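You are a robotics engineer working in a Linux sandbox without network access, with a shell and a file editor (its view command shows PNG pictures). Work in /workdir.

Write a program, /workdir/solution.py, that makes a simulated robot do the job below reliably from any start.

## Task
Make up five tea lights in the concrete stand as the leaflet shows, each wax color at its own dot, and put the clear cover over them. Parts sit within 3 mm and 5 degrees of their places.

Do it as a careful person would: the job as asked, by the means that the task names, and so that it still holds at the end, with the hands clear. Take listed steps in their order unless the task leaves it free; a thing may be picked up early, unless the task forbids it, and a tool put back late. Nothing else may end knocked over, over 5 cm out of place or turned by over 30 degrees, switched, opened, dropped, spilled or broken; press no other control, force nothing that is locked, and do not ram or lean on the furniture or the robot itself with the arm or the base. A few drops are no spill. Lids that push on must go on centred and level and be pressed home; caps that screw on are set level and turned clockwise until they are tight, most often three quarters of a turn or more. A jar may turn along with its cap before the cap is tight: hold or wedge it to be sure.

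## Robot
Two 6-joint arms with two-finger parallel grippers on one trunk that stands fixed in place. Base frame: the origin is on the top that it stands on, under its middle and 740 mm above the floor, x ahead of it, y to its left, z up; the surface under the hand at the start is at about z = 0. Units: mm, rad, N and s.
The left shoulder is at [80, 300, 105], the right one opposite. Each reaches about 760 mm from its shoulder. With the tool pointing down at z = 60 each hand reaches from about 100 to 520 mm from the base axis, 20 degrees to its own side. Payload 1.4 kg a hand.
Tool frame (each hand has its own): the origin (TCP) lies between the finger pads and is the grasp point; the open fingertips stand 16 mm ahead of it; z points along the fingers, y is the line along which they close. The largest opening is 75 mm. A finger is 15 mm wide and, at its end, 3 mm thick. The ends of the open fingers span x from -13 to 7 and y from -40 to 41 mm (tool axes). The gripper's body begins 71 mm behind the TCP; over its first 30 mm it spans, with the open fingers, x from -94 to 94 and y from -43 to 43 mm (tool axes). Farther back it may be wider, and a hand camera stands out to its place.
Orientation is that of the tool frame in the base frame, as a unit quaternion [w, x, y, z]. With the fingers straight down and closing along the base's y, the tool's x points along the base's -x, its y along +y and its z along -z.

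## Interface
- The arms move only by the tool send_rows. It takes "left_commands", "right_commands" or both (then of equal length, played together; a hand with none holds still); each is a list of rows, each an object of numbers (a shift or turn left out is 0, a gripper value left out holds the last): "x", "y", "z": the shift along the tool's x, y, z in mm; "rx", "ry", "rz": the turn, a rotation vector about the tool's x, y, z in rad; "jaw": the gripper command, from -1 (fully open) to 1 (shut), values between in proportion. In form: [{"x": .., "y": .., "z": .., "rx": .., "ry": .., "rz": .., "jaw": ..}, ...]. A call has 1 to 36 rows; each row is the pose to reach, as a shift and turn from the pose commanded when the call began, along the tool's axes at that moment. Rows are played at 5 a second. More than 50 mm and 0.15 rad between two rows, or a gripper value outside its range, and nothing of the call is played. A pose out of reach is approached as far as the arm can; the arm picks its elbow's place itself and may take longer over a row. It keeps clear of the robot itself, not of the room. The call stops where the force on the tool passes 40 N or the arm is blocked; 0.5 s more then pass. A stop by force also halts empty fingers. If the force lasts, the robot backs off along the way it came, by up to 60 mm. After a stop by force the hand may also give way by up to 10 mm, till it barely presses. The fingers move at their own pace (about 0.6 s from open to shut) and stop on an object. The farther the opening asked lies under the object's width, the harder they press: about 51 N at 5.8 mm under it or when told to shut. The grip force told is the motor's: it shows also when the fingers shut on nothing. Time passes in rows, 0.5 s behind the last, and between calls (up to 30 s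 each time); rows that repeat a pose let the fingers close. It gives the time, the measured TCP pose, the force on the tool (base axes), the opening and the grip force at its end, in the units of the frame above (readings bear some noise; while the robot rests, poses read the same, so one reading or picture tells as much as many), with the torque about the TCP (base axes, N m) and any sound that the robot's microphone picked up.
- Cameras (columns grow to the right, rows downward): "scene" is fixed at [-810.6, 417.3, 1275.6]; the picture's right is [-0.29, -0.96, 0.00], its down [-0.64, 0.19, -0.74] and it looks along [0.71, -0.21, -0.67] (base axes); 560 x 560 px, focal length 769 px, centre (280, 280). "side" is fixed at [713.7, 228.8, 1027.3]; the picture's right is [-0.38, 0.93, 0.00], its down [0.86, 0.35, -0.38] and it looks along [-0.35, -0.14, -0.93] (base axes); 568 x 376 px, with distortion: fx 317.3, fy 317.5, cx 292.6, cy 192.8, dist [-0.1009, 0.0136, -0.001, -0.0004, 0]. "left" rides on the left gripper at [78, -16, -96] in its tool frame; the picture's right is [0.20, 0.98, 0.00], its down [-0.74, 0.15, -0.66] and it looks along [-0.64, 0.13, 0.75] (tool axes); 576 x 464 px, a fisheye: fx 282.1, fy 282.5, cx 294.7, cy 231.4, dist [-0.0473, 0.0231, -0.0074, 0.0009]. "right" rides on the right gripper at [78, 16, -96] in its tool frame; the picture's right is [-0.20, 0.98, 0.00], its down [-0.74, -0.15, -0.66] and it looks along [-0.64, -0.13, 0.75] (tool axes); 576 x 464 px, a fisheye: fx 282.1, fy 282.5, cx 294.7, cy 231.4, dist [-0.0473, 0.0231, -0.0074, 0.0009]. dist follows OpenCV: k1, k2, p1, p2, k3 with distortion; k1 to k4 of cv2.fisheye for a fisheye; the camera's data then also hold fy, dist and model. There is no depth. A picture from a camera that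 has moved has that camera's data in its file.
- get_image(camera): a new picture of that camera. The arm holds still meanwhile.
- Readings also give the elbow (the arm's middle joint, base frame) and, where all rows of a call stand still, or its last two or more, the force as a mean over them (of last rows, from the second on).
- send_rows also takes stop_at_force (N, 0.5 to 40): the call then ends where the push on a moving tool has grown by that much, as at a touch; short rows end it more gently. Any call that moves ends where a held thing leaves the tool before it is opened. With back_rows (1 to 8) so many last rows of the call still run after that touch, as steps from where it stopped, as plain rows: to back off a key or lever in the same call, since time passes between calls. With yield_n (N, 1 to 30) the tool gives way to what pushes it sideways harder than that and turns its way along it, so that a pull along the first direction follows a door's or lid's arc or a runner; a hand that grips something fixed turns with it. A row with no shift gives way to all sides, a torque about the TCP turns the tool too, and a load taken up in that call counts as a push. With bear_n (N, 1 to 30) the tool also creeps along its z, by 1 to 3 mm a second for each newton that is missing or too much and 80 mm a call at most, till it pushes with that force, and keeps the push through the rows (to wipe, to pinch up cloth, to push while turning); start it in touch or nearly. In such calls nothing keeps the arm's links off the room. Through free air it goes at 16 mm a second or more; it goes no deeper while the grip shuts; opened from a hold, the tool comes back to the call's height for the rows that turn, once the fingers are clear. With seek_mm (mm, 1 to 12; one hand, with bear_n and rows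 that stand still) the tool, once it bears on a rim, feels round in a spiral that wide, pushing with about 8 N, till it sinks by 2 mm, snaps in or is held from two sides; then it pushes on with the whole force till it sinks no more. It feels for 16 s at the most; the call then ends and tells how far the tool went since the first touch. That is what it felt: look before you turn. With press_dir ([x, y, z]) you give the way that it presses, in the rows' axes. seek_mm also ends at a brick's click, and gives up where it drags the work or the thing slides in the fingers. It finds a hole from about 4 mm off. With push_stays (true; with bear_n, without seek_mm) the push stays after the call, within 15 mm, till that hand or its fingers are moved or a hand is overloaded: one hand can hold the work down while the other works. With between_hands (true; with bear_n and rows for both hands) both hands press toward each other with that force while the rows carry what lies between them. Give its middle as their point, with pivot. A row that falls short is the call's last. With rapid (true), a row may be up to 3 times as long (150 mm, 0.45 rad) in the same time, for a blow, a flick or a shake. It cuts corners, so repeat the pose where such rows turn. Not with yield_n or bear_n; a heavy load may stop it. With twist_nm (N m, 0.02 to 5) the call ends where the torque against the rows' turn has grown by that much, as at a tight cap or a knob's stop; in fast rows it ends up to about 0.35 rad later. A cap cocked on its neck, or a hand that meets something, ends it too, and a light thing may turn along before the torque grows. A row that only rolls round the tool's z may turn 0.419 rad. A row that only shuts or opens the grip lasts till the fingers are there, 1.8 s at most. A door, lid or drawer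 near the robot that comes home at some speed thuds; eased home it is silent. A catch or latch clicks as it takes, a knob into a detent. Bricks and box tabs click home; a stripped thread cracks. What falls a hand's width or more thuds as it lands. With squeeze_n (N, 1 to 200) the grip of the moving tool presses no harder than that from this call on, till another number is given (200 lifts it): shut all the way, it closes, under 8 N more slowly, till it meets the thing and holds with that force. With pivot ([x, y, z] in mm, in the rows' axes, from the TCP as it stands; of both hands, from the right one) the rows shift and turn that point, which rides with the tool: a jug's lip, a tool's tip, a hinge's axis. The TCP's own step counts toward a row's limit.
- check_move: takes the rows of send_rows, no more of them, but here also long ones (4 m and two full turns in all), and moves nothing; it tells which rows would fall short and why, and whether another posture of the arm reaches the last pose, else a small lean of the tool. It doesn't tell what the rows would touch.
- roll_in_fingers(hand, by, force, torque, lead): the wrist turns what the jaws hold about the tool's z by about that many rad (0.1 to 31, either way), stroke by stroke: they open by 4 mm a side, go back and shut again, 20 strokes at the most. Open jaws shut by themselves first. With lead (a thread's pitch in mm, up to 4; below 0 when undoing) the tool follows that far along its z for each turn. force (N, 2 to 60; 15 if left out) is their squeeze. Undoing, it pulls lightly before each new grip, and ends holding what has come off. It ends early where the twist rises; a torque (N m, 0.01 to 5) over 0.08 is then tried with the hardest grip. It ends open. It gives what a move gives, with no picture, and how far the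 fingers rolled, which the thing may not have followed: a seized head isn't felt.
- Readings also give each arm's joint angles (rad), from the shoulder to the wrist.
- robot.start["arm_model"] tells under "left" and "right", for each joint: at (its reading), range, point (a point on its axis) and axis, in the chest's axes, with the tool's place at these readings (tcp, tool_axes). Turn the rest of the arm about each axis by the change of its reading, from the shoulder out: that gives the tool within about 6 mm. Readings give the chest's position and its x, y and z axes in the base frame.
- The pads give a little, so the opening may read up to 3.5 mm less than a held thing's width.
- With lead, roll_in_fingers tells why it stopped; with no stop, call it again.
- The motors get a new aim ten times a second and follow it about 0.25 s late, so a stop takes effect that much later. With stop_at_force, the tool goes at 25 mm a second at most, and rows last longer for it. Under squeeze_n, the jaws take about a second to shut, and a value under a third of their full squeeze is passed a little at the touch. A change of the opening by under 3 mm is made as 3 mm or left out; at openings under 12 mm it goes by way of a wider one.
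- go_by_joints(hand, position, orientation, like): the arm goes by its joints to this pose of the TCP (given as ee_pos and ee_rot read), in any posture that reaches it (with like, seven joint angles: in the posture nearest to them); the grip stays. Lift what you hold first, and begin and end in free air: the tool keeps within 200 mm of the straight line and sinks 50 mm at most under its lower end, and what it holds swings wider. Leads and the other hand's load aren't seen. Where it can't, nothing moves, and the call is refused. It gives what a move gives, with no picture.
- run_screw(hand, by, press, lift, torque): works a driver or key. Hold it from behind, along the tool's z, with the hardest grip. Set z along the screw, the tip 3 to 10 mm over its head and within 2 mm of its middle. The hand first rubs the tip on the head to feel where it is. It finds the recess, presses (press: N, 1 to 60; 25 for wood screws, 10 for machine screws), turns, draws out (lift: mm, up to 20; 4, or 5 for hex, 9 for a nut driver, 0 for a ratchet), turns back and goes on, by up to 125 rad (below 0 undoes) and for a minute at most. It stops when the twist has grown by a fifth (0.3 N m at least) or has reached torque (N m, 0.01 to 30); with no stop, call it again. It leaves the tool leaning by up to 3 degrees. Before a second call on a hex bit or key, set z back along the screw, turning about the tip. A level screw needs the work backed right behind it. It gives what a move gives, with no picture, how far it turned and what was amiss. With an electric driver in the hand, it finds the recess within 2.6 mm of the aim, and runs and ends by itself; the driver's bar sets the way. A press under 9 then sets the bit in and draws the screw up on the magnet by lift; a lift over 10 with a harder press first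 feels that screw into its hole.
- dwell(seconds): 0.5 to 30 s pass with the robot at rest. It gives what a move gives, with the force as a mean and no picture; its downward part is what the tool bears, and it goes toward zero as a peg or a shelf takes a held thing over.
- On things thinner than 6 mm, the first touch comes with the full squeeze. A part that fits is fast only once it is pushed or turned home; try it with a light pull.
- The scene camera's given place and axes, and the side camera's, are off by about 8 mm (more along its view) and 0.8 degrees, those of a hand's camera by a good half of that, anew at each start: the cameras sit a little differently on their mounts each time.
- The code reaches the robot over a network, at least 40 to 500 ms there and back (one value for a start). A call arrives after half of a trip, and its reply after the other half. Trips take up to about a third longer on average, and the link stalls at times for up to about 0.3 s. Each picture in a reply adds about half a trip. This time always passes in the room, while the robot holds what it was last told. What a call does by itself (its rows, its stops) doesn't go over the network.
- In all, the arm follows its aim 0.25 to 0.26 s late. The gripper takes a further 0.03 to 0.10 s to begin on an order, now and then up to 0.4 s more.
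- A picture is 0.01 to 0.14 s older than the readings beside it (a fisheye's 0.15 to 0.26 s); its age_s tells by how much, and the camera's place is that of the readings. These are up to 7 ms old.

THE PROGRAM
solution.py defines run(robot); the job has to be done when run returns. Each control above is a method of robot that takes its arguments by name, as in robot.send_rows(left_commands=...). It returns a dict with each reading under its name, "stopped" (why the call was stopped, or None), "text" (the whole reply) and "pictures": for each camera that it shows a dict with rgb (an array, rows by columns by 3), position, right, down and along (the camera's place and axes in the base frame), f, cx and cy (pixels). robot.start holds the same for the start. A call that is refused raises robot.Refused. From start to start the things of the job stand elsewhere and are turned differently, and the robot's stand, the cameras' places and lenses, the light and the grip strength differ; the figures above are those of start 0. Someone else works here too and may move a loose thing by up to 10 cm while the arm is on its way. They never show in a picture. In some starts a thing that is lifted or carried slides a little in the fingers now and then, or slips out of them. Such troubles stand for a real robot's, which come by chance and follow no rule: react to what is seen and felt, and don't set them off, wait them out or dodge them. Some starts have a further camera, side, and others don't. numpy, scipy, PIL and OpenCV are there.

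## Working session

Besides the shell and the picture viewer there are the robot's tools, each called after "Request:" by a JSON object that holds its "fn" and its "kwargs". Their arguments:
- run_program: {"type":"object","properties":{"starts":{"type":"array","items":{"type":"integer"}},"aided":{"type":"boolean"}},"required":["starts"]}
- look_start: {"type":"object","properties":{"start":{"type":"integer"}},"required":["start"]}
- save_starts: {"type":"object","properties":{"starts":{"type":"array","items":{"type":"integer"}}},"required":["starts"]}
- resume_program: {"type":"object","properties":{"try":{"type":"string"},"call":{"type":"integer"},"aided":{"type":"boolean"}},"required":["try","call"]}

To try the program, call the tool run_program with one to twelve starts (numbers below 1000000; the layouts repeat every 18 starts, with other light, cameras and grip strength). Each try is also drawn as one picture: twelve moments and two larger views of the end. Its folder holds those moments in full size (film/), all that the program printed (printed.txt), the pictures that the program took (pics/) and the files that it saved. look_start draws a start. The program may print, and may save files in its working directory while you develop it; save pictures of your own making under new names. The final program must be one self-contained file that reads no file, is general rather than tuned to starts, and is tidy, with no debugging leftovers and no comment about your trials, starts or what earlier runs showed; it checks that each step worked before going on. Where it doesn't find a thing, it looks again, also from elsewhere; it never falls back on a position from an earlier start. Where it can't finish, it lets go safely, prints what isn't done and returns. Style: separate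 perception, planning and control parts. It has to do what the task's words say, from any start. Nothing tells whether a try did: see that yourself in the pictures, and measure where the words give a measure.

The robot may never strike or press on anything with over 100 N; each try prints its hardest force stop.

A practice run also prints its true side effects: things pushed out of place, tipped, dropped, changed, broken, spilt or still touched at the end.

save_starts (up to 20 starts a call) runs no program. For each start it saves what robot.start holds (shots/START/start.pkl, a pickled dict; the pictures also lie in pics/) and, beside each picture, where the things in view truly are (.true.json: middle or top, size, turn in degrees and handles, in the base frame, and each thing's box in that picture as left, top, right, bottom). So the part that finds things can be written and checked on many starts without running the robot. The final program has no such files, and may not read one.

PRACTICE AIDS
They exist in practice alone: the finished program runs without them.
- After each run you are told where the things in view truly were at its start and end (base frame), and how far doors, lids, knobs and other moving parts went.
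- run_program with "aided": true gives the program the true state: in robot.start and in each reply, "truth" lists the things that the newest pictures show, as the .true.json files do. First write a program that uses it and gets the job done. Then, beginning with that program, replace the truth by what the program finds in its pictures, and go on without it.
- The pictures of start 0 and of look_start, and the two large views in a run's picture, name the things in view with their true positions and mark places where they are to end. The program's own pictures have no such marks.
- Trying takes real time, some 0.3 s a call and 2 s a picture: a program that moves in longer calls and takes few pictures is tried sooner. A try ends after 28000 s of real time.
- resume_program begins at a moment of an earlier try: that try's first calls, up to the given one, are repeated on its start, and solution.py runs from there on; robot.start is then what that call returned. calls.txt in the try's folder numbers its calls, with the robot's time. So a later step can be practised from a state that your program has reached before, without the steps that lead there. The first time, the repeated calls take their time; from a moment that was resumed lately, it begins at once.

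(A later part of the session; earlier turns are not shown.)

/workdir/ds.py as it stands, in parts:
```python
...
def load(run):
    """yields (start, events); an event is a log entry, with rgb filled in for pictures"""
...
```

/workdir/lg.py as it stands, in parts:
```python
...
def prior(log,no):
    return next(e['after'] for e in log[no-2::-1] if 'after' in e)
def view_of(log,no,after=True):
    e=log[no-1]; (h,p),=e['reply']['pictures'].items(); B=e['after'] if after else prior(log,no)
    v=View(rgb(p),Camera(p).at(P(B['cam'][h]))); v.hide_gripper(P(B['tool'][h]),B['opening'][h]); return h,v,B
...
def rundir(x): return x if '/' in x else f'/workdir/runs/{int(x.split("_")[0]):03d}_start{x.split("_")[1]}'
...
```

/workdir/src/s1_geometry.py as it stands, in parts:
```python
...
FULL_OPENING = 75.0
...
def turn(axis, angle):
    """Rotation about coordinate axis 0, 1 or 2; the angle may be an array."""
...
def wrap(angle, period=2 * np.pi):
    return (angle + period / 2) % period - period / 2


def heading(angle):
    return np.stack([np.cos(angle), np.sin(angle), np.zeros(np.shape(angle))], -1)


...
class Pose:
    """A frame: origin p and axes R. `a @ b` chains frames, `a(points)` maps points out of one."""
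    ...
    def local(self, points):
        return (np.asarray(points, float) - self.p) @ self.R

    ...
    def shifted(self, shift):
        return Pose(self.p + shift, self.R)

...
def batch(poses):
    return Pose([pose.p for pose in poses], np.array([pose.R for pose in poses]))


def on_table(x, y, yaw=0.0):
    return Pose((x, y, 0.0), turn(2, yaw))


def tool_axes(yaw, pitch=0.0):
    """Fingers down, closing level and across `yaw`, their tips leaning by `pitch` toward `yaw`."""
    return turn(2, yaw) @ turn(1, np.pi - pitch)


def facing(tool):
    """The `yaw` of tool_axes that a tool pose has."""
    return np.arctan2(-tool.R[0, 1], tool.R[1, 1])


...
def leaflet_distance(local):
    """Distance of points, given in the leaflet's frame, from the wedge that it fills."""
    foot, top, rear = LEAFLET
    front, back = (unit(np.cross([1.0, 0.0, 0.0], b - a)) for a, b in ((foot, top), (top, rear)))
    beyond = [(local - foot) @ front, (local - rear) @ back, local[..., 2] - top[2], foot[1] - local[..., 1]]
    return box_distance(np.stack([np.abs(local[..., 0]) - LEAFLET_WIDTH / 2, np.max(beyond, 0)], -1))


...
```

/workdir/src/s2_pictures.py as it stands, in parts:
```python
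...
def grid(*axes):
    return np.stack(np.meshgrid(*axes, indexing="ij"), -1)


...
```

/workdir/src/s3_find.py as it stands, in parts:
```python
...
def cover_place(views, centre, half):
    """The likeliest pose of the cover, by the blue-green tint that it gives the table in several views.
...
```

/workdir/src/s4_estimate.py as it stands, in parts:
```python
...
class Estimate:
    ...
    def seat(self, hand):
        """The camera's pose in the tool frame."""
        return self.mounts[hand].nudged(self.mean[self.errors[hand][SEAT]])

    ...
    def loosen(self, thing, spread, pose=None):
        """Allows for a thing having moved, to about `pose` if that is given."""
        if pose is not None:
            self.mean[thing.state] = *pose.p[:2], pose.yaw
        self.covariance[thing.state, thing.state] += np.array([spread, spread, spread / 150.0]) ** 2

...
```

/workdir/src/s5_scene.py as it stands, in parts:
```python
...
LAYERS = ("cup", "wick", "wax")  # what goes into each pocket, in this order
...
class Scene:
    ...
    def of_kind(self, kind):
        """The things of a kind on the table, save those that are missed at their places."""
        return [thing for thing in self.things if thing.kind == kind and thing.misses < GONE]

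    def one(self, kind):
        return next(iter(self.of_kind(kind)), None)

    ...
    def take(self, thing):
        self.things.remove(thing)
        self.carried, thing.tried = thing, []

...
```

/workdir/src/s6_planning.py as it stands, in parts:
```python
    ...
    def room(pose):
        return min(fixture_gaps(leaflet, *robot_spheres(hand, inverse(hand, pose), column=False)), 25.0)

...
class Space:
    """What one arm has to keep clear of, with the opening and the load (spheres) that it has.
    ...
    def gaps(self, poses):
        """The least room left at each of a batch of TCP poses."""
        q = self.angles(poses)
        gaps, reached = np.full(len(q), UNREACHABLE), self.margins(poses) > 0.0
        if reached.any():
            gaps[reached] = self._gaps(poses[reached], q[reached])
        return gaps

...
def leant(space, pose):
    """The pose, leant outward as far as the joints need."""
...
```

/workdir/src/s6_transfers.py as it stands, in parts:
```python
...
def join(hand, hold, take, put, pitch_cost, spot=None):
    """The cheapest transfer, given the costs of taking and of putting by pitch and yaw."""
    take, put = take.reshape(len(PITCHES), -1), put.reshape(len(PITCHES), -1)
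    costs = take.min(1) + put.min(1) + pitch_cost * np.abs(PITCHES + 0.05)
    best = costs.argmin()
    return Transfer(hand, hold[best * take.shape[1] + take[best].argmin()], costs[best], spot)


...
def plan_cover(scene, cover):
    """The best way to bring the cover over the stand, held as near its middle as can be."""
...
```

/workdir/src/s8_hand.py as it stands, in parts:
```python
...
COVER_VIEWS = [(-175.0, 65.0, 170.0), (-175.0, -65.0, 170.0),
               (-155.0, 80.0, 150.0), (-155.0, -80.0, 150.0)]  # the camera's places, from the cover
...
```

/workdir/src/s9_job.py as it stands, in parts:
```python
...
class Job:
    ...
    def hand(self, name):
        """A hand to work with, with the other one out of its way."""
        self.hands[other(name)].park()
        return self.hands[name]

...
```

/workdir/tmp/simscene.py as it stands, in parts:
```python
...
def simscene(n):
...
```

View /workdir/tmp/m.png

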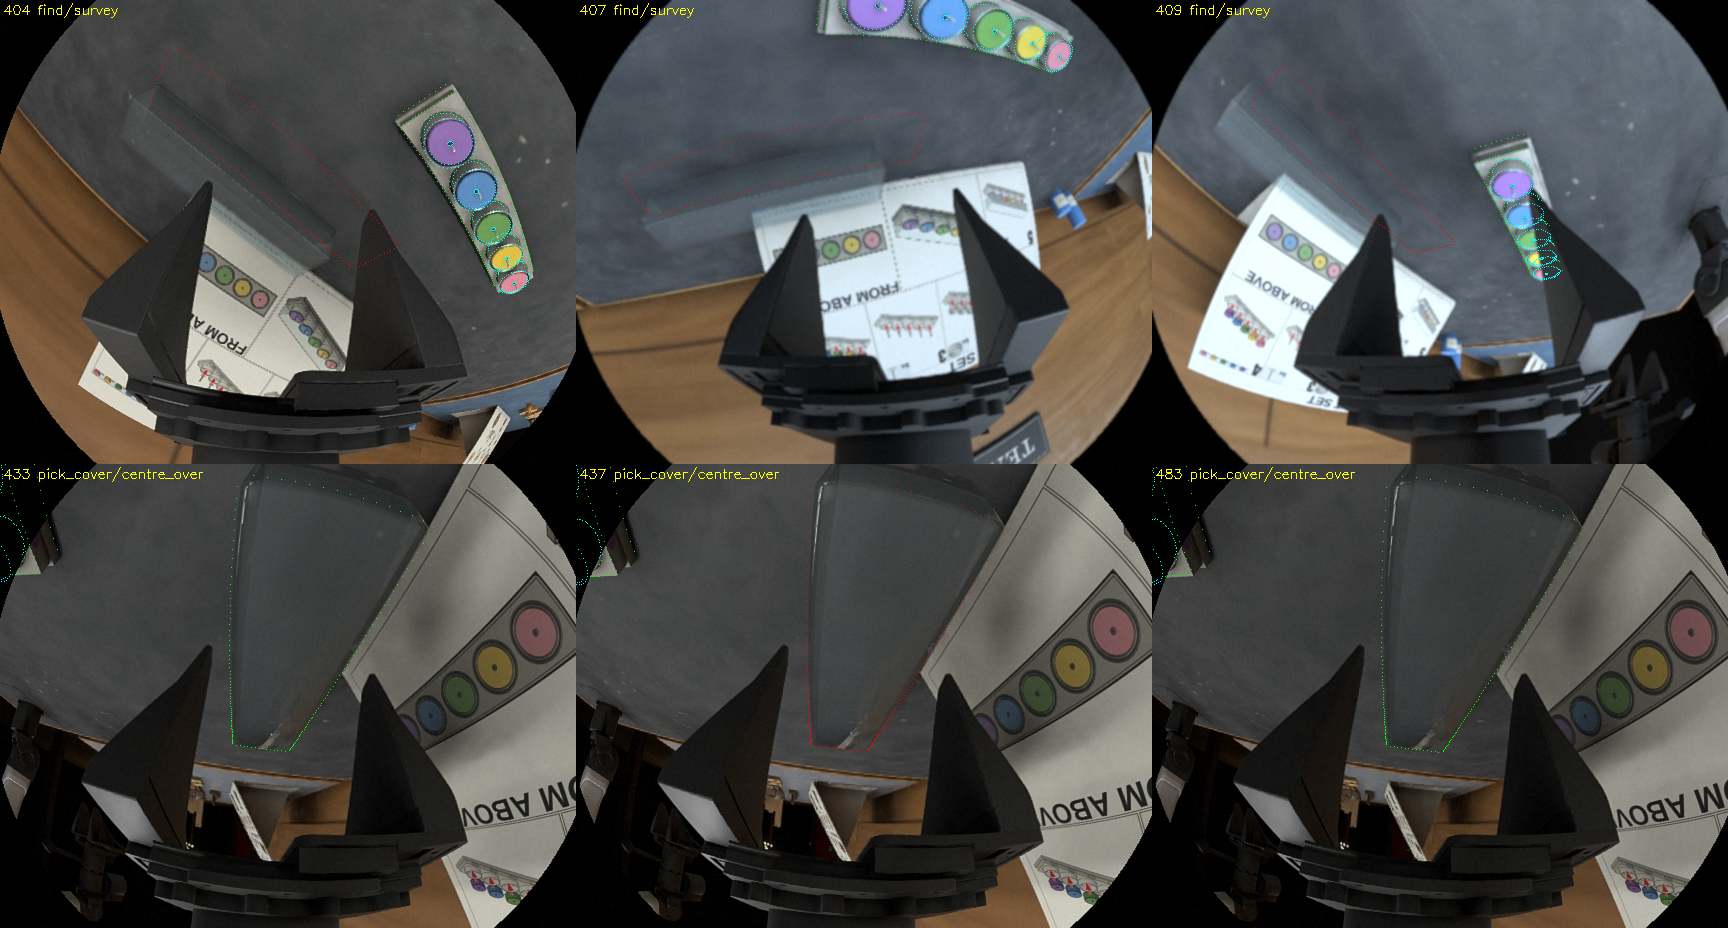

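```bash
cd /workdir && cat > tmp/cp1.py <<'E'
import sys,glob
sys.path.insert(0,'/workdir')
from lg import *
import itertools
for run in sys.argv[1:]:
  for d in sorted(glob.glob(f'/workdir/runs/{run}_start*')):
    s,log=load(d)
    pics=[e for e in log if e['name']=='get_image' and 'measure_cover' in e['tag']]
    if not pics: continue
    g=next((e for e in log if 'pick_cover/grasp' in e['tag']),None)
    if g is None: continue
    B=prior(log,g['no']); fin=[on_table(*x) for k,c,x,hi,m in B['things'] if k=='cover'][0]
    groups=[]
    for e in pics:
        if e['no']>g['no']: break
        if groups and e['no']-groups[-1][-1]<=4: groups[-1].append(e['no'])
        else: groups.append([e['no']])
    for G in groups:
        vs=[view_of(log,n)[1] for n in G]
        B0=prior(log,G[0]); old=[on_table(*x) for k,c,x,hi,m in B0['things'] if k=='cover'][0]
        pose,score=cover_place(vs,old.p,260.)
        f=lambda p:(fin.local(p.p)[:2].round(0),round(np.degrees(wrap(p.yaw-fin.yaw,np.pi))))
        print(d[-8:],G,'prior',*f(old),'tint',*f(pose),round(score,2))
E
python3 tmp/cp1.py 034 033
```

```text
start175 [427, 430] prior [0. 1.] -1 tint [ 4. 15.] -10 0.36
start175 [477, 480] prior [0. 1.] -1 tint [ 1. 15.] -10 0.34
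start176 [409, 412, 415] prior [48. 18.] 0 tint [7. 2.] 2 0.45
start176 [431, 434, 437] prior [32.  1.] 0 tint [12.  0.] 2 0.49
start176 [453, 456, 459] prior [34.  0.] 0 tint [9. 2.] 2 0.48
start176 [475, 478, 481] prior [32. -1.] 0 tint [13.  1.] 2 0.47
start176 [497, 500, 503] prior [39. -0.] 0 tint [7. 2.] 2 0.46
start176 [519, 522, 525] prior [ 3. -0.] 0 tint [4. 3.] 2 0.51
start177 [450, 453, 456] prior [-2.  1.] 0 tint [3. 1.] 2 0.61
start178 [399, 402] prior [1. 3.] 0 tint [ 3. 29.] -15 0.38
start179 [541, 544] prior [0. 2.] 0 tint [2. 2.] 0 0.64
start180 [556, 559] prior [ 1. -1.] 1 tint [-1. 18.] 10 0.41
start181 [540, 543, 546] prior [-0. -1.] 1 tint [-0. 12.] 5 0.29
start184 [509, 512, 515] prior [0. 3.] 0 tint [ 1. -0.] 0 0.48
start186 [521] prior [ 0. -1.] 0 tint [-3. 12.] 7 0.33
start187 [415, 418, 421, 424] prior [-2.  1.] 0 tint [-0.  1.] 0 0.55
start188 [437, 440, 443, 446] prior [-0.  0.] 1 tint [  6. -18.] 14 0.36
start191 [520, 523] prior [-0.  0.] 0 tint [-17.  13.] 11 0.37
start163 [505, 508, 511] prior [-0. -5.] 0 tint [ 2. 11.] 8 0.48
start164 [420, 423, 426, 429] prior [-0.  3.] 1 tint [1. 3.] 2 0.53
start165 [382, 385] prior [-1.  1.] 0 tint [63.  7.] -13 0.38
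start166 [431, 434, 437] prior [1. 1.] 0 tint [3. 1.] 0 0.59
start167 [423, 426] prior [-1.  1.] 0 tint [7. 5.] 3 0.52
start168 [490] prior [ 2. -1.] 0 tint [-14.  13.] 7 0.3
start169 [526, 529, 532, 535] prior [ 1. -7.] 1 tint [-9. -1.] 1 0.59
start170 [475, 478, 481, 484] prior [ 0. -1.] 1 tint [  7. -19.] 14 0.34
start171 [390, 393] prior [0. 4.] 1 tint [5. 4.] 1 0.51
start172 [404, 407, 410] prior [-0.  2.] 0 tint [1. 2.] -2 0.59
start173 [533, 536] prior [0. 1.] 0 tint [  7. -14.] 8 0.4
start174 [387, 390] prior [1. 4.] 0 tint [-0.  4.] 1 0.63
```

```bash
cd /workdir && cat > tmp/cp2.py <<'E'
import sys,glob
sys.path.insert(0,'/workdir')
from lg import *
for run,groups in (('34_176',[(409,412,415,420,422,424,427),(420,422,424,427),(431,434,437,442,444,446,449)]),):
    s,log=load(rundir(run))
    g=next((e for e in log if 'pick_cover/grasp' in e['tag']),None)
    B=prior(log,g['no']); fin=[on_table(*x) for k,c,x,hi,m in B['things'] if k=='cover'][0]
    for G in groups:
        G=[n for n in G if log[n-1]['name']=='get_image']
        vs=[view_of(log,n)[1] for n in G]
        pose,score=cover_place(vs,fin.p,260.)
        f=lambda p:(fin.local(p.p)[:2].round(0),round(np.degrees(wrap(p.yaw-fin.yaw,np.pi))))
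        print(G,'tint',*f(pose),round(score,2))
E
python3 tmp/cp2.py; grep -n "def viewpoints" -A48 src/s6_*.py; python3 lg.py 34_177 425 460 | grep -v "glide\|recover" | cut -c1-100
```

```text
[409, 412, 415, 420, 422, 424, 427] tint [4. 3.] 2 0.38
[420, 422, 424, 427] tint [29.  4.] -4 0.34
[431, 434, 437, 442, 444, 449] tint [4. 3.] 2 0.35
src/s6_planning.py:177:def viewpoints(scene, hands, interest, count):
src/s6_planning.py-178-    """For each hand, poses that show most of the cells of interest, above all those seldom seen."""
src/s6_planning.py-179-    rings = [(170.0, 110.0, -0.25), (230.0, 115.0, -0.12), (340.0, 125.0, 0.1), (430.0, 140.0, 0.27),
src/s6_planning.py-180-             (520.0, 140.0, 0.5), (600.0, 130.0, 0.72)]
src/s6_planning.py-181-    cells, worth = CELLS[interest > 0], interest[interest > 0]
src/s6_planning.py-182-    choices, shown = [], []
src/s6_planning.py-183-    for hand in hands:
src/s6_planning.py-184-        space, camera = Space(scene, hand, FULL_OPENING, ahead=True), scene.estimate.camera(hand)
src/s6_planning.py-185-        poses = batch([leant(space, stance(hand, angle, *ring, roll)) for ring in rings
src/s6_planning.py-186-                       for angle in np.arange(-2.1, 2.11, 0.21) for roll in (-1.2, -0.5, 0.0, 0.5, 1.2)])
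src/s6_planning.py-187-        for index in np.flatnonzero(space.gaps(poses) > 25.0):
src/s6_planning.py-188-            eye = poses[index] @ scene.estimate.seat(hand)
src/s6_planning.py-189-            halfway = scene.leaflet.local((cells + eye.p) / 2)
src/s6_planning.py-190-            choices.append((hand, poses[index]))
src/s6_planning.py-191-            shown.append(shows_well(scene.open_view[hand], camera.at(eye), cells) & (leaflet_distance(halfway) > 0.0))
src/s6_planning.py-192-    chosen = {hand: [] for hand in hands}
src/s6_planning.py-193-    shown = np.array(shown, float)
src/s6_planning.py-194-    for _ in range(count if choices else 0):
src/s6_planning.py-195-        best = np.argmax(shown @ worth)
src/s6_planning.py-196-        if shown[best] @ worth > 0.0:
src/s6_planning.py-197-            chosen[choices[best][0]].append(choices[best][1])
src/s6_planning.py-198-            worth = worth * (1.0 - 0.65 * shown[best])
src/s6_planning.py-199-            shown[best] = 0.0
src/s6_planning.py-200-    return {hand: sorted(poses, key=lambda pose: bearing(hand, pose.p)[0]) for hand, poses in chosen.items()}
425 l pick/take_up/withdraw 7 [ -0.6  -0.7 -52.7] tcp [232.3 -29.5  77.7] p3 op 35.5 g 8.5 F [0.6, -
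426    PIC pick/take_up
427 l put_in/go 24 [-358.   110.9    2.4] tcp [452.5 266.8  84.6] p3 op 35.5 g 7.9 F [-0.2, -1.6, 0.
428    PIC put_in/sight
430    PIC put_in/sight
432    PIC put_in/sight
433 l leave/release/grip 2 [0. 0. 0.] tcp [453.5 267.9  49.9] p3 op 43.3 g 0.1 F [-0.7, -0.9, 0.4] 
434 l leave/withdraw 5 [ -0.5   0.  -18.6] tcp [453.6 267.8  65.8] p3 op 43.3 g 0.1 F [-7.1, 0.4, -2
435    PIC leave/sees_seated
438 l find/survey/go 27 [229.6  24.7 -80.6] tcp [409.   47.9 138.5] p15 op 75.1 g 0.0 F [8.7, -6.3, 
439    PIC find/survey
440 l find/survey/go 13 [ 7.2 91.3  4. ] tcp [452.1 123.6 138.1] p15 op 75.1 g 0.0 F [1.2, -1.1, 0.4
441    PIC find/survey
442 l find/survey/go 15 [ 0.7 -0.1 -2.7] tcp [453.2 126.7 138.4] p15 op 75.1 g 0.1 F [1.9, -1.0, 0.5
443    PIC find/survey
444 l find/survey/hand/park/go 26 [ 418.7   16.5 -128.7] tcp [185.  456.7 169.7] p7 op 75.1 g 0.0 F 
445 r find/survey/go 24 [-339.6  244.7   77.5] tcp [461.4 145.7 131. ] p41 op 75.1 g 0.0 F [3.2, 2.9
446    PIC find/survey
447 r hand/park/go 25 [  17.  -295.3 -309.7] tcp [ 241.3 -211.5  170.6] p7 op 75.1 g 0.0 F [1.6, 0.0
448 l pick_cover/measure_cover/go 21 [ 172.4 -376.2   48.7] tcp [376.8 111.6  77.6] p0 op 75.1 g 0.1
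450    PIC pick_cover/measure_cover
451 l pick_cover/measure_cover/go 20 [   5.6 -129.     0.5] tcp [466.9  20.8  76. ] p6 op 75.1 g 0.2
453    PIC pick_cover/measure_cover
454 l pick_cover/measure_cover/go 22 [-23.5 148.1   8.3] tcp [379.3 136.6  57.4] p0 op 75.1 g 0.2 F 
456    PIC pick_cover/measure_cover
457 l pick_cover/centre_over/go 21 [-72.8 -98.1  -8.9] tcp [499.2 117.4  69.4] p7 op 75.1 g 0.1 F [1
459    PIC pick_cover/centre_over
```

```bash
cd /workdir && cat src/s6_transfers.py; sed -n 1,176p src/s6_planning.py
```

```text
from s6_planning import *  # dev
# ======================================================================================
# Planning, part 2: how to take hold of a part and where to put it
# ======================================================================================

# A cup is pinched by its wall, as it would buckle if it were squeezed across.
WALL = 19.3
OPEN_FOR = {"cup": 17.0, "wick": 20.0, "wax": 50.0, "cover": FULL_OPENING}
RELEASE_TO = {"cup": 13.0, "wick": 13.0, "wax": 43.0, "cover": 72.0}
BITE = {"cup": 9.0, "wick": 7.0, "wax": 7.0, "cover": 20.0}  # how far below a part's top the fingertips go
DEEP_BITE = {"cup": 11.0, "wick": 11.0, "wax": 12.0}  # the same, where it goes down on the table again
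RELEASE_HEIGHT = {"cup": 12.5, "wick": 12.8, "wax": 22.0, "cover": LEDGE}  # of a part's foot, in the stand
AIM_HEIGHT = {"cup": 23.0, "wick": 24.0, "wax": 47.0, "cover": 26.0}  # where it is lined up
CARRY_HEIGHT = {"cup": 42.0, "wick": 48.0, "wax": 54.0, "cover": 52.0}  # where it comes in over the stand
TIPPING_DIP = 9.0  # how far the hand sinks as it tips a cup that is too far for an upright hold
YAWS = np.radians(np.arange(0.0, 360.0, 12.0))
PITCHES = np.radians(np.r_[-30.0, -25.0, -20.0, np.arange(-15.0, 50.0, 3.0)])
NO_WAY = 1000.0


@dataclass
class Transfer:
    """One hand takes a part at `hold`, the TCP's pose from the part's foot."""
    hand: str
    hold: Pose
    cost: float
    spot: np.ndarray = None  # a place on the table, if the part can't go straight into the stand


def holds(kind, hand, bite, yaws=YAWS, along=0.0):
    """TCP poses relative to a part's foot, for each pitch and yaw."""
    pitch, yaw = grid(PITCHES, yaws).reshape(-1, 2).T
    axes = tool_axes(yaw, pitch)
    middle = np.stack([-2.0 + 4.0 * np.clip(pitch / 0.5, -1.0, 1.0), 0.0 * pitch, FINGERTIP - 0.4 + 0.0 * pitch], -1)
    if kind == "cup":
        middle[:, 1] = -WALL if hand == "left" else WALL
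        along = -2.0 * (1.0 - pitch[:, None] / 0.37)
    return Pose((HEIGHT[kind] - bite) * UP + along * heading(yaw) - (axes @ middle[..., None])[..., 0], axes)


def far_holds(toward):
    """TCP poses that reach farthest: one finger over a cup's near rim, the other outside under it."""
    choices = grid(np.radians(np.arange(30.0, 67.0, 2.0)), toward + np.linspace(-0.3, 0.3, 7), [-1.0, 1.0])
    pitch, yaw, roll = choices.reshape(-1, 3).T
    axes = tool_axes(yaw, pitch) @ turn(2, roll * np.pi / 2)
    lower_tip = np.stack([-1.5 + 0.0 * roll, -np.sign(axes[:, 2, 1]) * OPEN_FOR["cup"] / 2, FINGERTIP + 0.0 * roll], -1)
    return Pose(7.0 * UP - (WALL + 2.5) * heading(yaw) - (axes @ lower_tip[..., None])[..., 0], axes)


def tipping_pull(hold):
    """The level pull on a cup's rim that tips it till its wall lies between the pads of a far hold."""
    slope = np.arcsin(np.abs(hold.R[..., 2, 1:2]))
    return -HEIGHT["cup"] * np.sin(slope - 0.35) * unit(hold.R[..., 2] * [1.0, 1.0, 0.0])


def turned(hold, yaws):
    return Pose(turn(2, yaws) @ hold.p, turn(2, yaws) @ hold.R)


def retreat(poses):
    """The way that open fingers come and go: halfway between along them and straight up."""
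    return unit(UP - poses.R[..., 2])


def backed_off(poses, distance):
    return poses.shifted(distance * retreat(poses))


def load_spheres(kind, pose):
    """Spheres that cover a part with its foot at `pose` in the tool frame."""
    if kind == "cover":
        centres, radius = grid(np.linspace(-112.0, 112.0, 12), [-15.0, 15.0], [15.0, 28.0]).reshape(-1, 3), 17.0
    elif kind == "wick":
        centres, radius = np.vstack([circle(3.0 * UP, 4.0, BRIGHT, 4).points, 12.0 * UP]), 4.0
    else:
        centres, radius = circle(HEIGHT[kind] / 2 * UP, RADIUS[kind] - 10.0, BRIGHT, 6).points, 12.0
    return pose(centres), np.full(len(centres), radius)


def pose_costs(space, stages, least_gap=1.5):
    """How awkward a move through the stages is, for each entry of the batches."""
    gaps = np.min([space.gaps(poses) for poses in stages], 0)
    q = np.array([space.angles(poses) for poses in stages])
    margins = np.min([space.margins(poses) for poses in stages], 0)
    strain = np.maximum(0.1 - margins, 0.0) * 8.0 + np.maximum(0.7 - q[..., 2], 0.0).max(0) * 3.0
    return np.where(gaps > least_gap, 0.3 * np.maximum(7.0 - gaps, 0.0) + strain + 0.1 * np.abs(q[0, :, 5]), NO_WAY)


def table_costs(scene, hand, thing, place, hold):
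    """Costs of having the open fingers round a part that stands at a place on the table."""
    space = Space(scene, hand, OPEN_FOR[thing.kind], without=[thing], ahead=True)
    return pose_costs(space, [backed_off(hold.shifted(place), distance) for distance in (0.0, 15.0, 32.0)])


def repeat_costs(hand, thing, hold):
    """Costs of holds that are like those that have failed."""
    unlike = [((hold.R - failed.R) ** 2).sum((1, 2)) for name, failed in thing.tried if name == hand]
    return sum(1.0 + 4.0 * np.exp(-2.0 * difference) for difference in unlike)


def eye_height(scene, hand, poses):
    return (poses.p + poses.R @ scene.estimate.seat(hand).p)[:, 2]


def take_costs(scene, hand, thing, place, hold):
    """Costs of taking a part from the table. A low camera sees it badly, and a finger that leans back jams in a cup."""
    failures = repeat_costs(hand, thing, hold) if norm(place - thing.place) < 1.0 else 0.0
    dimness = 0.4 * np.maximum(52.0 - eye_height(scene, hand, hold), 0.0)
    jamming = 7.0 * (thing.kind == "cup") * (hold.R[:, 2, 0] > 0.28)
    return table_costs(scene, hand, thing, place, hold) + dimness + jamming + failures


def far_costs(scene, hand, cup, hold):
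    """Costs of taking a cup by far holds. The hand ends nearer, and so low that things stand taller beside it."""
    space = Space(scene, hand, OPEN_FOR["cup"], without=[cup], ahead=True)
    space.cylinders[:, 2] += TIPPING_DIP
    crowding = np.minimum(pose_costs(space, [hold.shifted(cup.place + tipping_pull(hold))]), 4.0)
    return take_costs(scene, hand, cup, cup.place, hold) + crowding + 6.0 * (1.0 + hold.R[:, 2, 2])


def blindness(scene, hand, poses):
    """How little of the stand the hand's camera sees past its fingers and their load, at each TCP pose."""
    marks = scene.stand.pose(grid(np.linspace(-120.0, 120.0, 11), [-24.0, 24.0], [HEIGHT["stand"]]).reshape(-1, 3))
    local = scene.estimate.seat(hand).local((marks - poses.p[:, None]) @ poses.R)
    view = scene.busy_view[hand]
    shown = (view.colours(view.camera.pixels(local), view.clear) > 0) * np.minimum(130.0 / norm(local), 1.0) ** 2
    return np.maximum(1.0 - shown.sum(1) / 8.0, 0.0)


def pocket_costs(scene, hand, kind, pocket, hold):
    space = Space(scene, hand, RELEASE_TO[kind], without=scene.stacks[pocket], ahead=True)
    heights = (RELEASE_HEIGHT[kind], AIM_HEIGHT[kind], max(AIM_HEIGHT[kind], 36.0))
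    stages = [hold.shifted(scene.pocket(pocket) + height * UP) for height in heights]
    return pose_costs(space, stages) + 3.0 * blindness(scene, hand, stages[1])


def cover_costs(scene, hand, hold):
    space = Space(scene, hand, FULL_OPENING, without=scene.of_kind("cover"), ahead=True)
    heights = (LEDGE, CARRY_HEIGHT["cover"] - 4.0)
    return pose_costs(space, [hold.shifted(scene.stand.place + height * UP) for height in heights])


def join(hand, hold, take, put, pitch_cost, spot=None):
    """The cheapest transfer, given the costs of taking and of putting by pitch and yaw."""
    take, put = take.reshape(len(PITCHES), -1), put.reshape(len(PITCHES), -1)
    costs = take.min(1) + put.min(1) + pitch_cost * np.abs(PITCHES + 0.05)
    best = costs.argmin()
    return Transfer(hand, hold[best * take.shape[1] + take[best].argmin()], costs[best], spot)


def cheapest(transfers):
    return min(transfers, key=lambda transfer: transfer.cost)


def free_spots(scene, thing, hands):
    """Free places on the table in easy reach of the hands, well apart, the best first."""
    spots = np.reshape([place for place in scene.bare_places() if norm(place - thing.place) > 40.0], (-1, 3))
    room = np.array([scene.room(spot, thing) for spot in spots])
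    stretch = np.max([np.abs(norm(spots - ARM_BASE[hand]) - 350.0) for hand in hands], 0)
    costs = np.maximum(65.0 - room, 0.0) * 4.0 + np.maximum(stretch - 50.0, 0.0) * 1.5 + 0.1 * norm(spots - thing.place)
    chosen = []
    for index in np.argsort(costs):
        if room[index] > RADIUS[thing.kind] + 15.0 and all(norm(spots[index] - spot) > 40.0 for spot in chosen):
            chosen.append(spots[index])
    return chosen


def plan_transfer(scene, thing, pocket):
    """The best way to bring a round part to a pocket: straight, or first to a spot on the table."""
    kind = thing.kind
    hold, deep = ({hand: holds(kind, hand, bite[kind]) for hand in HANDS} for bite in (BITE, DEEP_BITE))
    puts = {hand: pocket_costs(scene, hand, kind, pocket, hold[hand]) for hand in HANDS}

    def straight(hand, place):
        return join(hand, hold[hand], take_costs(scene, hand, thing, place, hold[hand]), puts[hand], 8.0)

    best = cheapest([straight(hand, thing.place) for hand in HANDS])
    putter = min(HANDS, key=lambda hand: join(hand, hold[hand], 0.0 * puts[hand], puts[hand], 8.0).cost)
    for hand in HANDS if best.cost > 5.0 else ():
        take = take_costs(scene, hand, thing, thing.place, deep[hand])
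        far = far_holds(bearing(hand, thing.place)[0])
        stretch = far_costs(scene, hand, thing, far) if kind == "cup" else [NO_WAY]
        for spot in free_spots(scene, thing, {hand, putter})[:4] if min(*take, *stretch) < NO_WAY else []:
            put = table_costs(scene, hand, thing, spot, deep[hand])
            first = cheapest([join(hand, deep[hand], take, put, 1.0, spot),
                              Transfer(hand, far[np.argmin(stretch)], np.min(stretch) + 2.0, spot)])
            first.cost += 2.5 + straight(putter, spot).cost
            best = cheapest([best, first])
    return best if best.cost < NO_WAY else None


def plan_cover(scene, cover):
    """The best way to bring the cover over the stand, held as near its middle as can be."""
    ends, transfers = np.array([0.0, np.pi]), []
    for hand, along in itertools.product(HANDS, (0.0, -12.0, 12.0, -25.0, 25.0, -45.0, 45.0)):
        space = Space(scene, hand, FULL_OPENING, without=[cover], ahead=True)
        hold, fitted = (holds("cover", hand, BITE["cover"], thing.pose.yaw + ends, along)
                        for thing in (cover, scene.stand))
        take = pose_costs(space, [hold.shifted(cover.place + rise * UP) for rise in (0.0, 8.0)])
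        take += repeat_costs(hand, cover, hold) + 0.06 * abs(along)
        take += 0.3 * np.maximum(100.0 - eye_height(scene, hand, hold), 0.0)
        transfers.append(join(hand, hold, take, cover_costs(scene, hand, fitted), 3.0))
    best = cheapest(transfers)
    return best if best.cost < NO_WAY else None


def plan_put(scene, hand, hold, pocket):
    """The best yaw for the carried part in its pocket, or for the cover on the stand; None if there is none."""
    if pocket == ON_TOP:
        yaws = scene.stand.pose.yaw + np.array([0.0, np.pi])
        costs = cover_costs(scene, hand, turned(hold, yaws))
    else:
        yaws, costs = YAWS, pocket_costs(scene, hand, scene.carried.kind, pocket, turned(hold, YAWS))
    return yaws[costs.argmin()] if costs.min() < NO_WAY else None


def plan_set_down(scene, hand, hold, spot=None):
    """A pose on the table for the carried part: at a spot, else at another free one or where it came from."""
    thing = scene.carried
    spots = [] if thing.kind == "cover" else [spot] * (spot is not None) + free_spots(scene, thing, [hand])[:12]
    for place in spots:
        costs = table_costs(scene, hand, thing, place, turned(hold, YAWS))
        if costs.min() < NO_WAY and scene.room(place) > RADIUS[thing.kind] + 10.0:
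            return on_table(*place[:2], YAWS[costs.argmin()])
    return thing.pose
from s5_sight import *  # dev
# ======================================================================================
# Planning, part 1: clearances, routes and viewpoints
# ======================================================================================

TALLEST = 43.0  # a wick in the stand
TRAVEL_GAP = 12.0
SELF_GAP = 22.0  # the robot keeps up to this far from itself, and stalls rather than come nearer
UNREACHABLE = -1000.0


def other(hand):
    return HANDS[1 - HANDS.index(hand)]


def sphere_gaps(centres, radii, others, other_radii):
    """The least gap between each batch entry's spheres and some other spheres."""
    squares = (centres**2).sum(-1)[..., None] + (others**2).sum(-1) - 2.0 * centres @ others.T
    return ((np.sqrt(np.maximum(squares, 0.0)) - other_radii).min(-1) - radii).min(-1)


def fixture_gaps(leaflet, centres, radii):
    """The least gap between each batch entry's spheres and the table, mast, wall and all tables' leaflets."""
    beside = leaflet.local(centres)
    wall = LEAFLET[2, 1] + 25.0 - beside[..., 1] - 0.08 * np.abs(beside[..., 0])
    next_table = max(HALF_TABLE + 80.0, *(abs(leaflet.local(base)[0]) + 205.0 for base in ARM_BASE.values()))
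    neighbours = np.maximum(next_table - np.abs(beside[..., 0]), -250.0 - beside[..., 1])
    gaps = np.min([centres[..., 2], leaflet_distance(beside) - 5.0, wall, neighbours], 0) - radii
    return np.minimum(gaps.min(-1), sphere_gaps(centres, radii, *mast_spheres()) - 5.0)


def stance(hand, angle, out, height, pitch=0.0, roll=0.0):
    """A TCP pose by its bearing from the arm's base, its lean outward and its roll."""
    return Pose(ARM_BASE[hand] + out * heading(angle) + height * UP, tool_axes(angle, pitch) @ turn(2, roll))


@cache
def rest_pose(leaflet, hand):
    """A folded posture that leaves the middle of the table to the other arm."""
    def room(pose):
        return min(fixture_gaps(leaflet, *robot_spheres(hand, inverse(hand, pose), column=False)), 25.0)

    outward = 1.0 if hand == "left" else -1.0
    return max((stance(hand, outward * angle, 200.0, 170.0, 0.12) for angle in np.arange(0.9, -1.0, -0.05)), key=room)


class Space:
    """What one arm has to keep clear of, with the opening and the load (spheres) that it has.

    The other arm is taken to be where it is, or at rest if the move is planned `ahead`.
    """

    def __init__(self, scene, hand, opening, load=None, without=(), ahead=False):
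        self.scene, self.hand = scene, hand
        self.cylinders, self.boxes = scene.solids(without)
        q = inverse(other(hand), rest_pose(scene.leaflet, other(hand))) if ahead else scene.estimate.joints(other(hand))
        self.other_arm = robot_spheres(other(hand), q)
        self.centres, self.radii = gripper_spheres(hand, opening)
        if load is not None:
            self.centres, self.radii = np.vstack([self.centres, load[0]]), np.r_[self.radii, load[1]]

    def angles(self, poses):
        return self.scene.estimate.angles_for(self.hand, poses)

    def margins(self, poses):
        """How far the joints are from their limits, both as they will read and as they truly stand."""
        return np.minimum(joint_margin(self.angles(poses)), joint_margin(inverse(self.hand, poses)))

    def gaps(self, poses):
        """The least room left at each of a batch of TCP poses."""
        q = self.angles(poses)
        gaps, reached = np.full(len(q), UNREACHABLE), self.margins(poses) > 0.0
        if reached.any():
            gaps[reached] = self._gaps(poses[reached], q[reached])
        return gaps

    def _gaps(self, poses, q):
        arm, arm_radii = arm_spheres(self.hand, q)
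        gripper = self.centres @ poses.R.transpose(0, 2, 1) + poses.p[:, None]
        centres, radii = np.concatenate([arm, gripper], 1), np.r_[arm_radii, self.radii]
        gaps = [gripper[..., 2]]
        for x, y, top, radius in self.cylinders:
            gaps.append(box_distance(np.stack([norm(gripper[..., :2] - [x, y]) - radius, gripper[..., 2] - top], -1)))
        for pose, top in self.boxes:
            gaps.append(box_distance(np.abs(pose.local(gripper)) - [*OUTLINE, top]))
        return np.min([(np.min(gaps, 0) - self.radii).min(1), fixture_gaps(self.scene.leaflet, centres, radii),
                       self._own_gaps(q, arm, arm_radii), sphere_gaps(centres, radii, *self.other_arm) - SELF_GAP], 0)

    def _own_gaps(self, q, arm, arm_radii):
        """The room that is left before the robot stalls the hand to keep it off its own arm and column."""
        (shoulder, *_, tcp), (*_, axes) = link_frames(self.hand, q)
        gripper = self.centres @ axes.transpose(0, 2, 1) + tcp[:, None]
        column = np.broadcast_to(ARM_BASE[self.hand] + np.outer([0.0, 73.0], UP), (len(q), 2, 3))
        centres = np.concatenate([column, shoulder[:, None], arm[:, :8]], 1)
        radii = np.r_[52.0, 61.0, 45.0, arm_radii[:8] - 3.0]
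        gaps = (norm(gripper[:, :, None] - centres[:, None]) - radii - self.radii[:, None]).min((1, 2))
        return np.maximum(gaps - TRAVEL_GAP, gaps / 2.0)


def sweep(hand, start, goal, step):
    """Poses that lead from start to goal round the arm's base, each within a row of the last."""
    (turn_from, out_from), (turn_to, out_to) = bearing(hand, start.p), bearing(hand, goal.p)
    axes = turn(2, -turn_from) @ start.R
    spin = to_rotvec(turn(2, -turn_to) @ goal.R @ axes.T)
    roll = inverse(hand, goal)[5] - inverse(hand, start)[5]
    if abs(roll) > 0.8 * np.pi and (spin @ axes[:, 2]) * roll < 0:
        spin -= 2 * np.pi * unit(spin)
    swing = turn_to - turn_from
    length = norm(np.array([swing * max(out_from, out_to), out_to - out_from, goal.p[2] - start.p[2]]))
    count = int(max(length / step, (abs(swing) + norm(spin)) / 0.135)) + 1
    poses = []
    for share in np.arange(1, count + 1) / count:
        angle = turn_from + share * swing
        place = ARM_BASE[hand] + (out_from + share * (out_to - out_from)) * heading(angle)
        height = start.p[2] + share * (goal.p[2] - start.p[2])
        poses.append(Pose(at_height(place, height), turn(2, angle) @ from_rotvec(share * spin) @ axes))
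    return poses


def leant(space, pose):
    """The pose, leant outward as far as the joints need."""
    if space.margins(pose) > 0.0:
        return pose
    across = heading(bearing(space.hand, pose.p)[0] - np.pi / 2)
    poses = batch([Pose(pose.p, from_rotvec(lean * across) @ pose.R) for lean in np.arange(0.0, 0.8, 0.02)])
    return poses[np.argmax(space.margins(poses) > 0.005)]


def detours(space, start, goal):
    """Lists of poses to pass between start and goal, the most direct first."""
    def stop_over(pose, height, reach=np.inf):
        angle, out = bearing(space.hand, pose.p)
        return leant(space, Pose(at_height(ARM_BASE[space.hand] + min(out, reach) * heading(angle), height), pose.R))

    def sag(pose):
        """The farther the arm is stretched, the more it sags and swings on its way."""
        return 0.12 * max(bearing(space.hand, pose.p)[1] - 330.0, 0.0)

    def lifted(pose, spare):
        lift = TALLEST + TRAVEL_GAP + spare - (pose(space.centres)[:, 2] - space.radii).min()
        return stop_over(pose, pose.p[2] + lift) if lift > 2.0 else pose

    dip = max(sag(start), sag(goal)) + min(0.1 * norm(goal.p - start.p), 15.0)
    yield [lifted(start, dip), lifted(goal, dip)]
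    first, last = lifted(start, sag(start)), lifted(goal, sag(goal))
    top, swing = max(first.p[2], last.p[2]), turn(2, bearing(space.hand, goal.p)[0] - bearing(space.hand, start.p)[0])
    yield [first, last]
    for rise in (0.0, 20.0, 50.0, 100.0, 170.0):
        for reach in (np.inf, 500.0, 380.0, 260.0):
            stops = [stop_over(pose, top + rise, reach) for pose in (start, goal)]
            yield [first, *stops, last]
            yield stops
        yield [first, stop_over(Pose(goal.p, swing @ start.R), top + rise), last]
        yield [first, stop_over(Pose(start.p, swing.T @ goal.R), top + rise), last]
    yield []


def route(space, start, goal, step=30.0):
    """Poses of a clear way from start to goal, or None."""
    ends = np.maximum(space.gaps(batch([start, goal])), -60.0)
    if ends[1] < -6.0:
        return None
    best, best_spare = None, -TRAVEL_GAP / 2
    for stops in detours(space, start, goal):
        poses = [leant(space, pose) for origin, stop in itertools.pairwise([start, *stops, goal])
                 if norm(origin.step_to(stop)) > 1e-3 for pose in sweep(space.hand, origin, stop, step)] or [goal]
        way = batch(poses)
        needed = np.minimum(ends[0] + 0.15 * norm(way.p - start.p), ends[1] + 0.15 * norm(way.p - goal.p))
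        spare = (space.gaps(way) - np.minimum(needed - 1.0, TRAVEL_GAP)).min()
        if spare >= 0.0:
            return poses
        if spare > best_spare:
            best, best_spare = poses, spare
    return best
```

```bash
cd /workdir && cat tmp/r2.py; cat src/s5_sight.py
```

```text
from simscene import *
import time
def pl(p): return f'{p.hand[0]}{np.degrees(np.arccos(-p.hold.R[2,2])):.0f}/{p.cost:.1f}{("F" if abs(p.hold.R[2,1])>.1 else "R")+"%d,%d"%tuple(p.spot[:2]) if p.spot is not None else ""}' if p else 'NONE'
for n in map(int,sys.argv[1:]) if sys.argv[1:] else range(18):
    sc=simscene(n); t=time.time(); print(n,end=' ')
    for lev,kind in enumerate(LAYERS):
        print('|',end='')
        for k,th in enumerate(sorted(sc.of_kind(kind),key=lambda t:norm(t.place-sc.one('stand').place))):
            p=plan_transfer(sc,th,k); print(pl(p),end=' ')
            sc.take(th); sc.seat(k)
    if sc.one('cover'):
        p=plan_cover(sc,sc.one('cover')); print('cover',pl(p),end=' ')
    print(round(time.time()-t))
from s5_scene import *  # dev
# ======================================================================================
# Perception, part 6: parts in the fingers
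# ======================================================================================

PINCH = np.array([0.0, 0.0, 9.0])  # the point of the tool that a part turns about when it slides
WIDE_SWINGS = (0.0, -0.3, 0.3, -0.5, 0.5, -0.7, 0.7, -0.9, 0.9)
SWINGS = {"cup": (0.0,), "wick": WIDE_SWINGS, "wax": WIDE_SWINGS, "cover": ()}  # the turns about it that can be told
# Takes the tool frame to one in which the pads lie level and x runs along the camera's line of sight.
PADS = Pose(R=turn(2, -0.93) @ turn(0, np.pi / 2))


@dataclass(eq=False)
class Load:
    """A part in the fingers. Its foot's pose is kept in the frame of the hand's camera."""
    kind: str
    seen: Pose
    attempts: int = 0  # how often it was brought to the stand

    def fit(self, view, seat, reach, depth, swing=0.0):
        """Fits a round part that may have slid between the pads, and swung. The fit is in the camera's frame."""
        view = view.through(PADS @ seat)
        foot = PADS @ Pose(PINCH, turn(1, swing)) @ Pose(-PINCH) @ seat @ self.seen
        pivot = Pose(foot.local(PADS(PINCH)))
        outline = part_outline(self.kind, foot.local(view.camera.pose.p))
        outline.points = outline.points - pivot.p
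        near = search(view, outline, foot @ pivot, reach, 0.2)
        found = fit(view, outline, near, [depth, reach, 0.4, 0.01, 0.01, 0.15])
        found.pose = view.camera.pose.inverse() @ found.pose @ pivot.inverse()
        return found

    def follow(self, view, seat):
        """Takes it in if a view plainly shows a round part to have slid, or to have swung aside."""
        for swing in SWINGS[self.kind]:
            found = self.fit(view, seat, 2.0, 0.15, swing)
            if (found.support > 0.9 and found.seen > 0.5) if swing else found.support > 0.82:
                if norm(found.pose.p - self.seen.p) > 1.7:
                    self.seen = found.pose
                return

    def hide(self, view):
        """Masks the part in a view of its hand's camera."""
        if self.kind in RADIUS:
            foot = circle(0.0 * UP, RADIUS[self.kind] + 1.0, BRIGHT, 24).points
            top = foot * (0.2 if self.kind == "wick" else 1.0) + HEIGHT[self.kind] * UP
            view.hide_hull((view.camera.pose @ self.seen)(np.vstack([foot, top])), 3)
```

```bash
cd /workdir && cat tmp/simscene.py; cat > tmp/cv1.py <<'E'
from simscene import *
from s8_hand import *
rng=np.random.default_rng(1)
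def views(sc,cover,hand,yaw):
    space=Space(sc,hand,FULL_OPENING,ahead=True)
    tool=Pose(R=tool_axes(yaw))@Pose(-sc.estimate.seat(hand).p)
    poses=batch([leant(space,tool.shifted(cover.place+turn(2,yaw)@eye)) for eye in COVER_VIEWS])
    return ''.join('x' if g>-6 else '.' for g in space.gaps(poses))
for n in range(18):
    sc=simscene(n); cover=sc.one('cover')
    if not cover: print(n,'no cover'); continue
    for kind in LAYERS:
        for k,th in enumerate(sc.of_kind(kind)): sc.take(th); sc.seat(k)
    base=cover.pose; out=[]
    for trial in range(7):
        for _ in range(50):
            p=base if trial==0 else on_table(*(base.p+rng.uniform(30,100)*heading(rng.uniform(0,7)))[:2],base.yaw)
            pts=p(grid(np.linspace(-126,126,9),[-29,29],[0.]).reshape(-1,3))
            if min(sc.room(q,cover)-(10 if leaflet_distance(sc.leaflet.local(q))<5 else 0) for q in pts)>3 or trial==0: break
        sc.estimate.loosen(cover,0.,p)
        t=plan_cover(sc,cover)
        out.append('NONE' if t is None else f"{t.hand[0]}{t.cost:.0f}:{views(sc,cover,t.hand,facing(t.hold))}/{views(sc,cover,t.hand,facing(t.hold)+np.pi)}")
    print(n,*out)
E
cd tmp && python3 cv1.py
```

```text
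"""dev: a Scene filled from the layout's true places"""
import sys; sys.path.insert(0,'/workdir')
from lg import *
LAY=pickle.load(open('/workdir/layouts.pkl','rb'))
def simscene(n):
    s=pickle.load(open(f'/workdir/shots/{n}/start.pkl','rb')); est=Estimate({h:rpose(s,h) for h in HANDS},{h:Camera(s['pictures'][h]) for h in HANDS}); sc=Scene(s,est)
    L=LAY[n%18]
    for k,c,x,y,yaw in L['things']:
        if k is None: continue
        t=est.add(k,on_table(x,y,np.radians(yaw)),1.); sc.things.append(t)
    sc.looks+=1; sc.grey_looks+=sc.table&(CELLS[...,1]<520)&(CELLS[...,0]<800)&(CELLS[...,0]>0)
    return sc
0 r1:xx.x/.... r1:xx.x/.... r1:xx.x/.... r1:xx.x/.... r1:xx.x/.... r1:xx.x/.... r1:xx../....
1 no cover
2 l0:xxxx/x... l0:.x.x/x.x. l0:..../xxxx l0:x.../xxxx l1:xxxx/.... l0:..../x.x. l0:xxxx/xxxx
3 l0:xxxx/xxxx l0:xxxx/xxxx l0:xx.x/xxx. l0:xxxx/xxxx l0:xxxx/xxxx l0:xxxx/xxxx l0:xxxx/xxx.
4 l0:xxx./x.x. l0:x.../xxxx l0:..x./xxxx l1:..../xxx. l0:x.../xxxx l0:.x../xxx. l0:xxxx/xx..
5 l0:xxx./xx.. l0:xxx./.... l0:xxx./.... l0:xxx./.... l1:x.x./.x.. l0:xxx./.... l0:xxx./.x..
6 no cover
7 no cover
8 r0:xx.x/.... r0:xx.x/.... r0:xx.x/.... r0:xx../.... r0:xx.x/.... r0:x.../.... r0:xx.x/....
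9 l1:xxx./.... l1:xxx./.... l1:xxx./.... l0:..../xxx. l3:..../xxx. l0:xxx./.... l1:xxx./....
10 l0:xxxx/.... l0:xxxx/.... l0:xxxx/.... l0:xxxx/..x. l0:xxxx/.... l0:xxxx/.... l0:xxxx/....
11 r0:xxx./.... r0:x.x./.... r0:xxx./.... r0:xxx./.... r0:xxx./.... r0:x.x./.... r0:xxx./....
12 no cover
13 l1:xxxx/.... l1:xxxx/.... l1:xxxx/.... r6:xxxx/.... l0:xxxx/.... l0:xxxx/.... l1:xx.x/....
14 l0:xxxx/xxxx l0:xx.x/xxxx l0:xxxx/xxxx l0:xxxx/xxxx l0:xxxx/x.x. l0:xxxx/xxxx l0:xxxx/x.x.
15 l0:..../xxxx l1:xxxx/.... l0:x.../xxxx l1:..../xxx. l0:xxxx/.... l0:x.../xxx. l0:xxxx/....
16 no cover
17 l0:xxx./.... l1:xxx./.... l1:xxx./.... l0:..../x.x. l0:xxx./.... l0:xxx./.... l0:xxx./....
```

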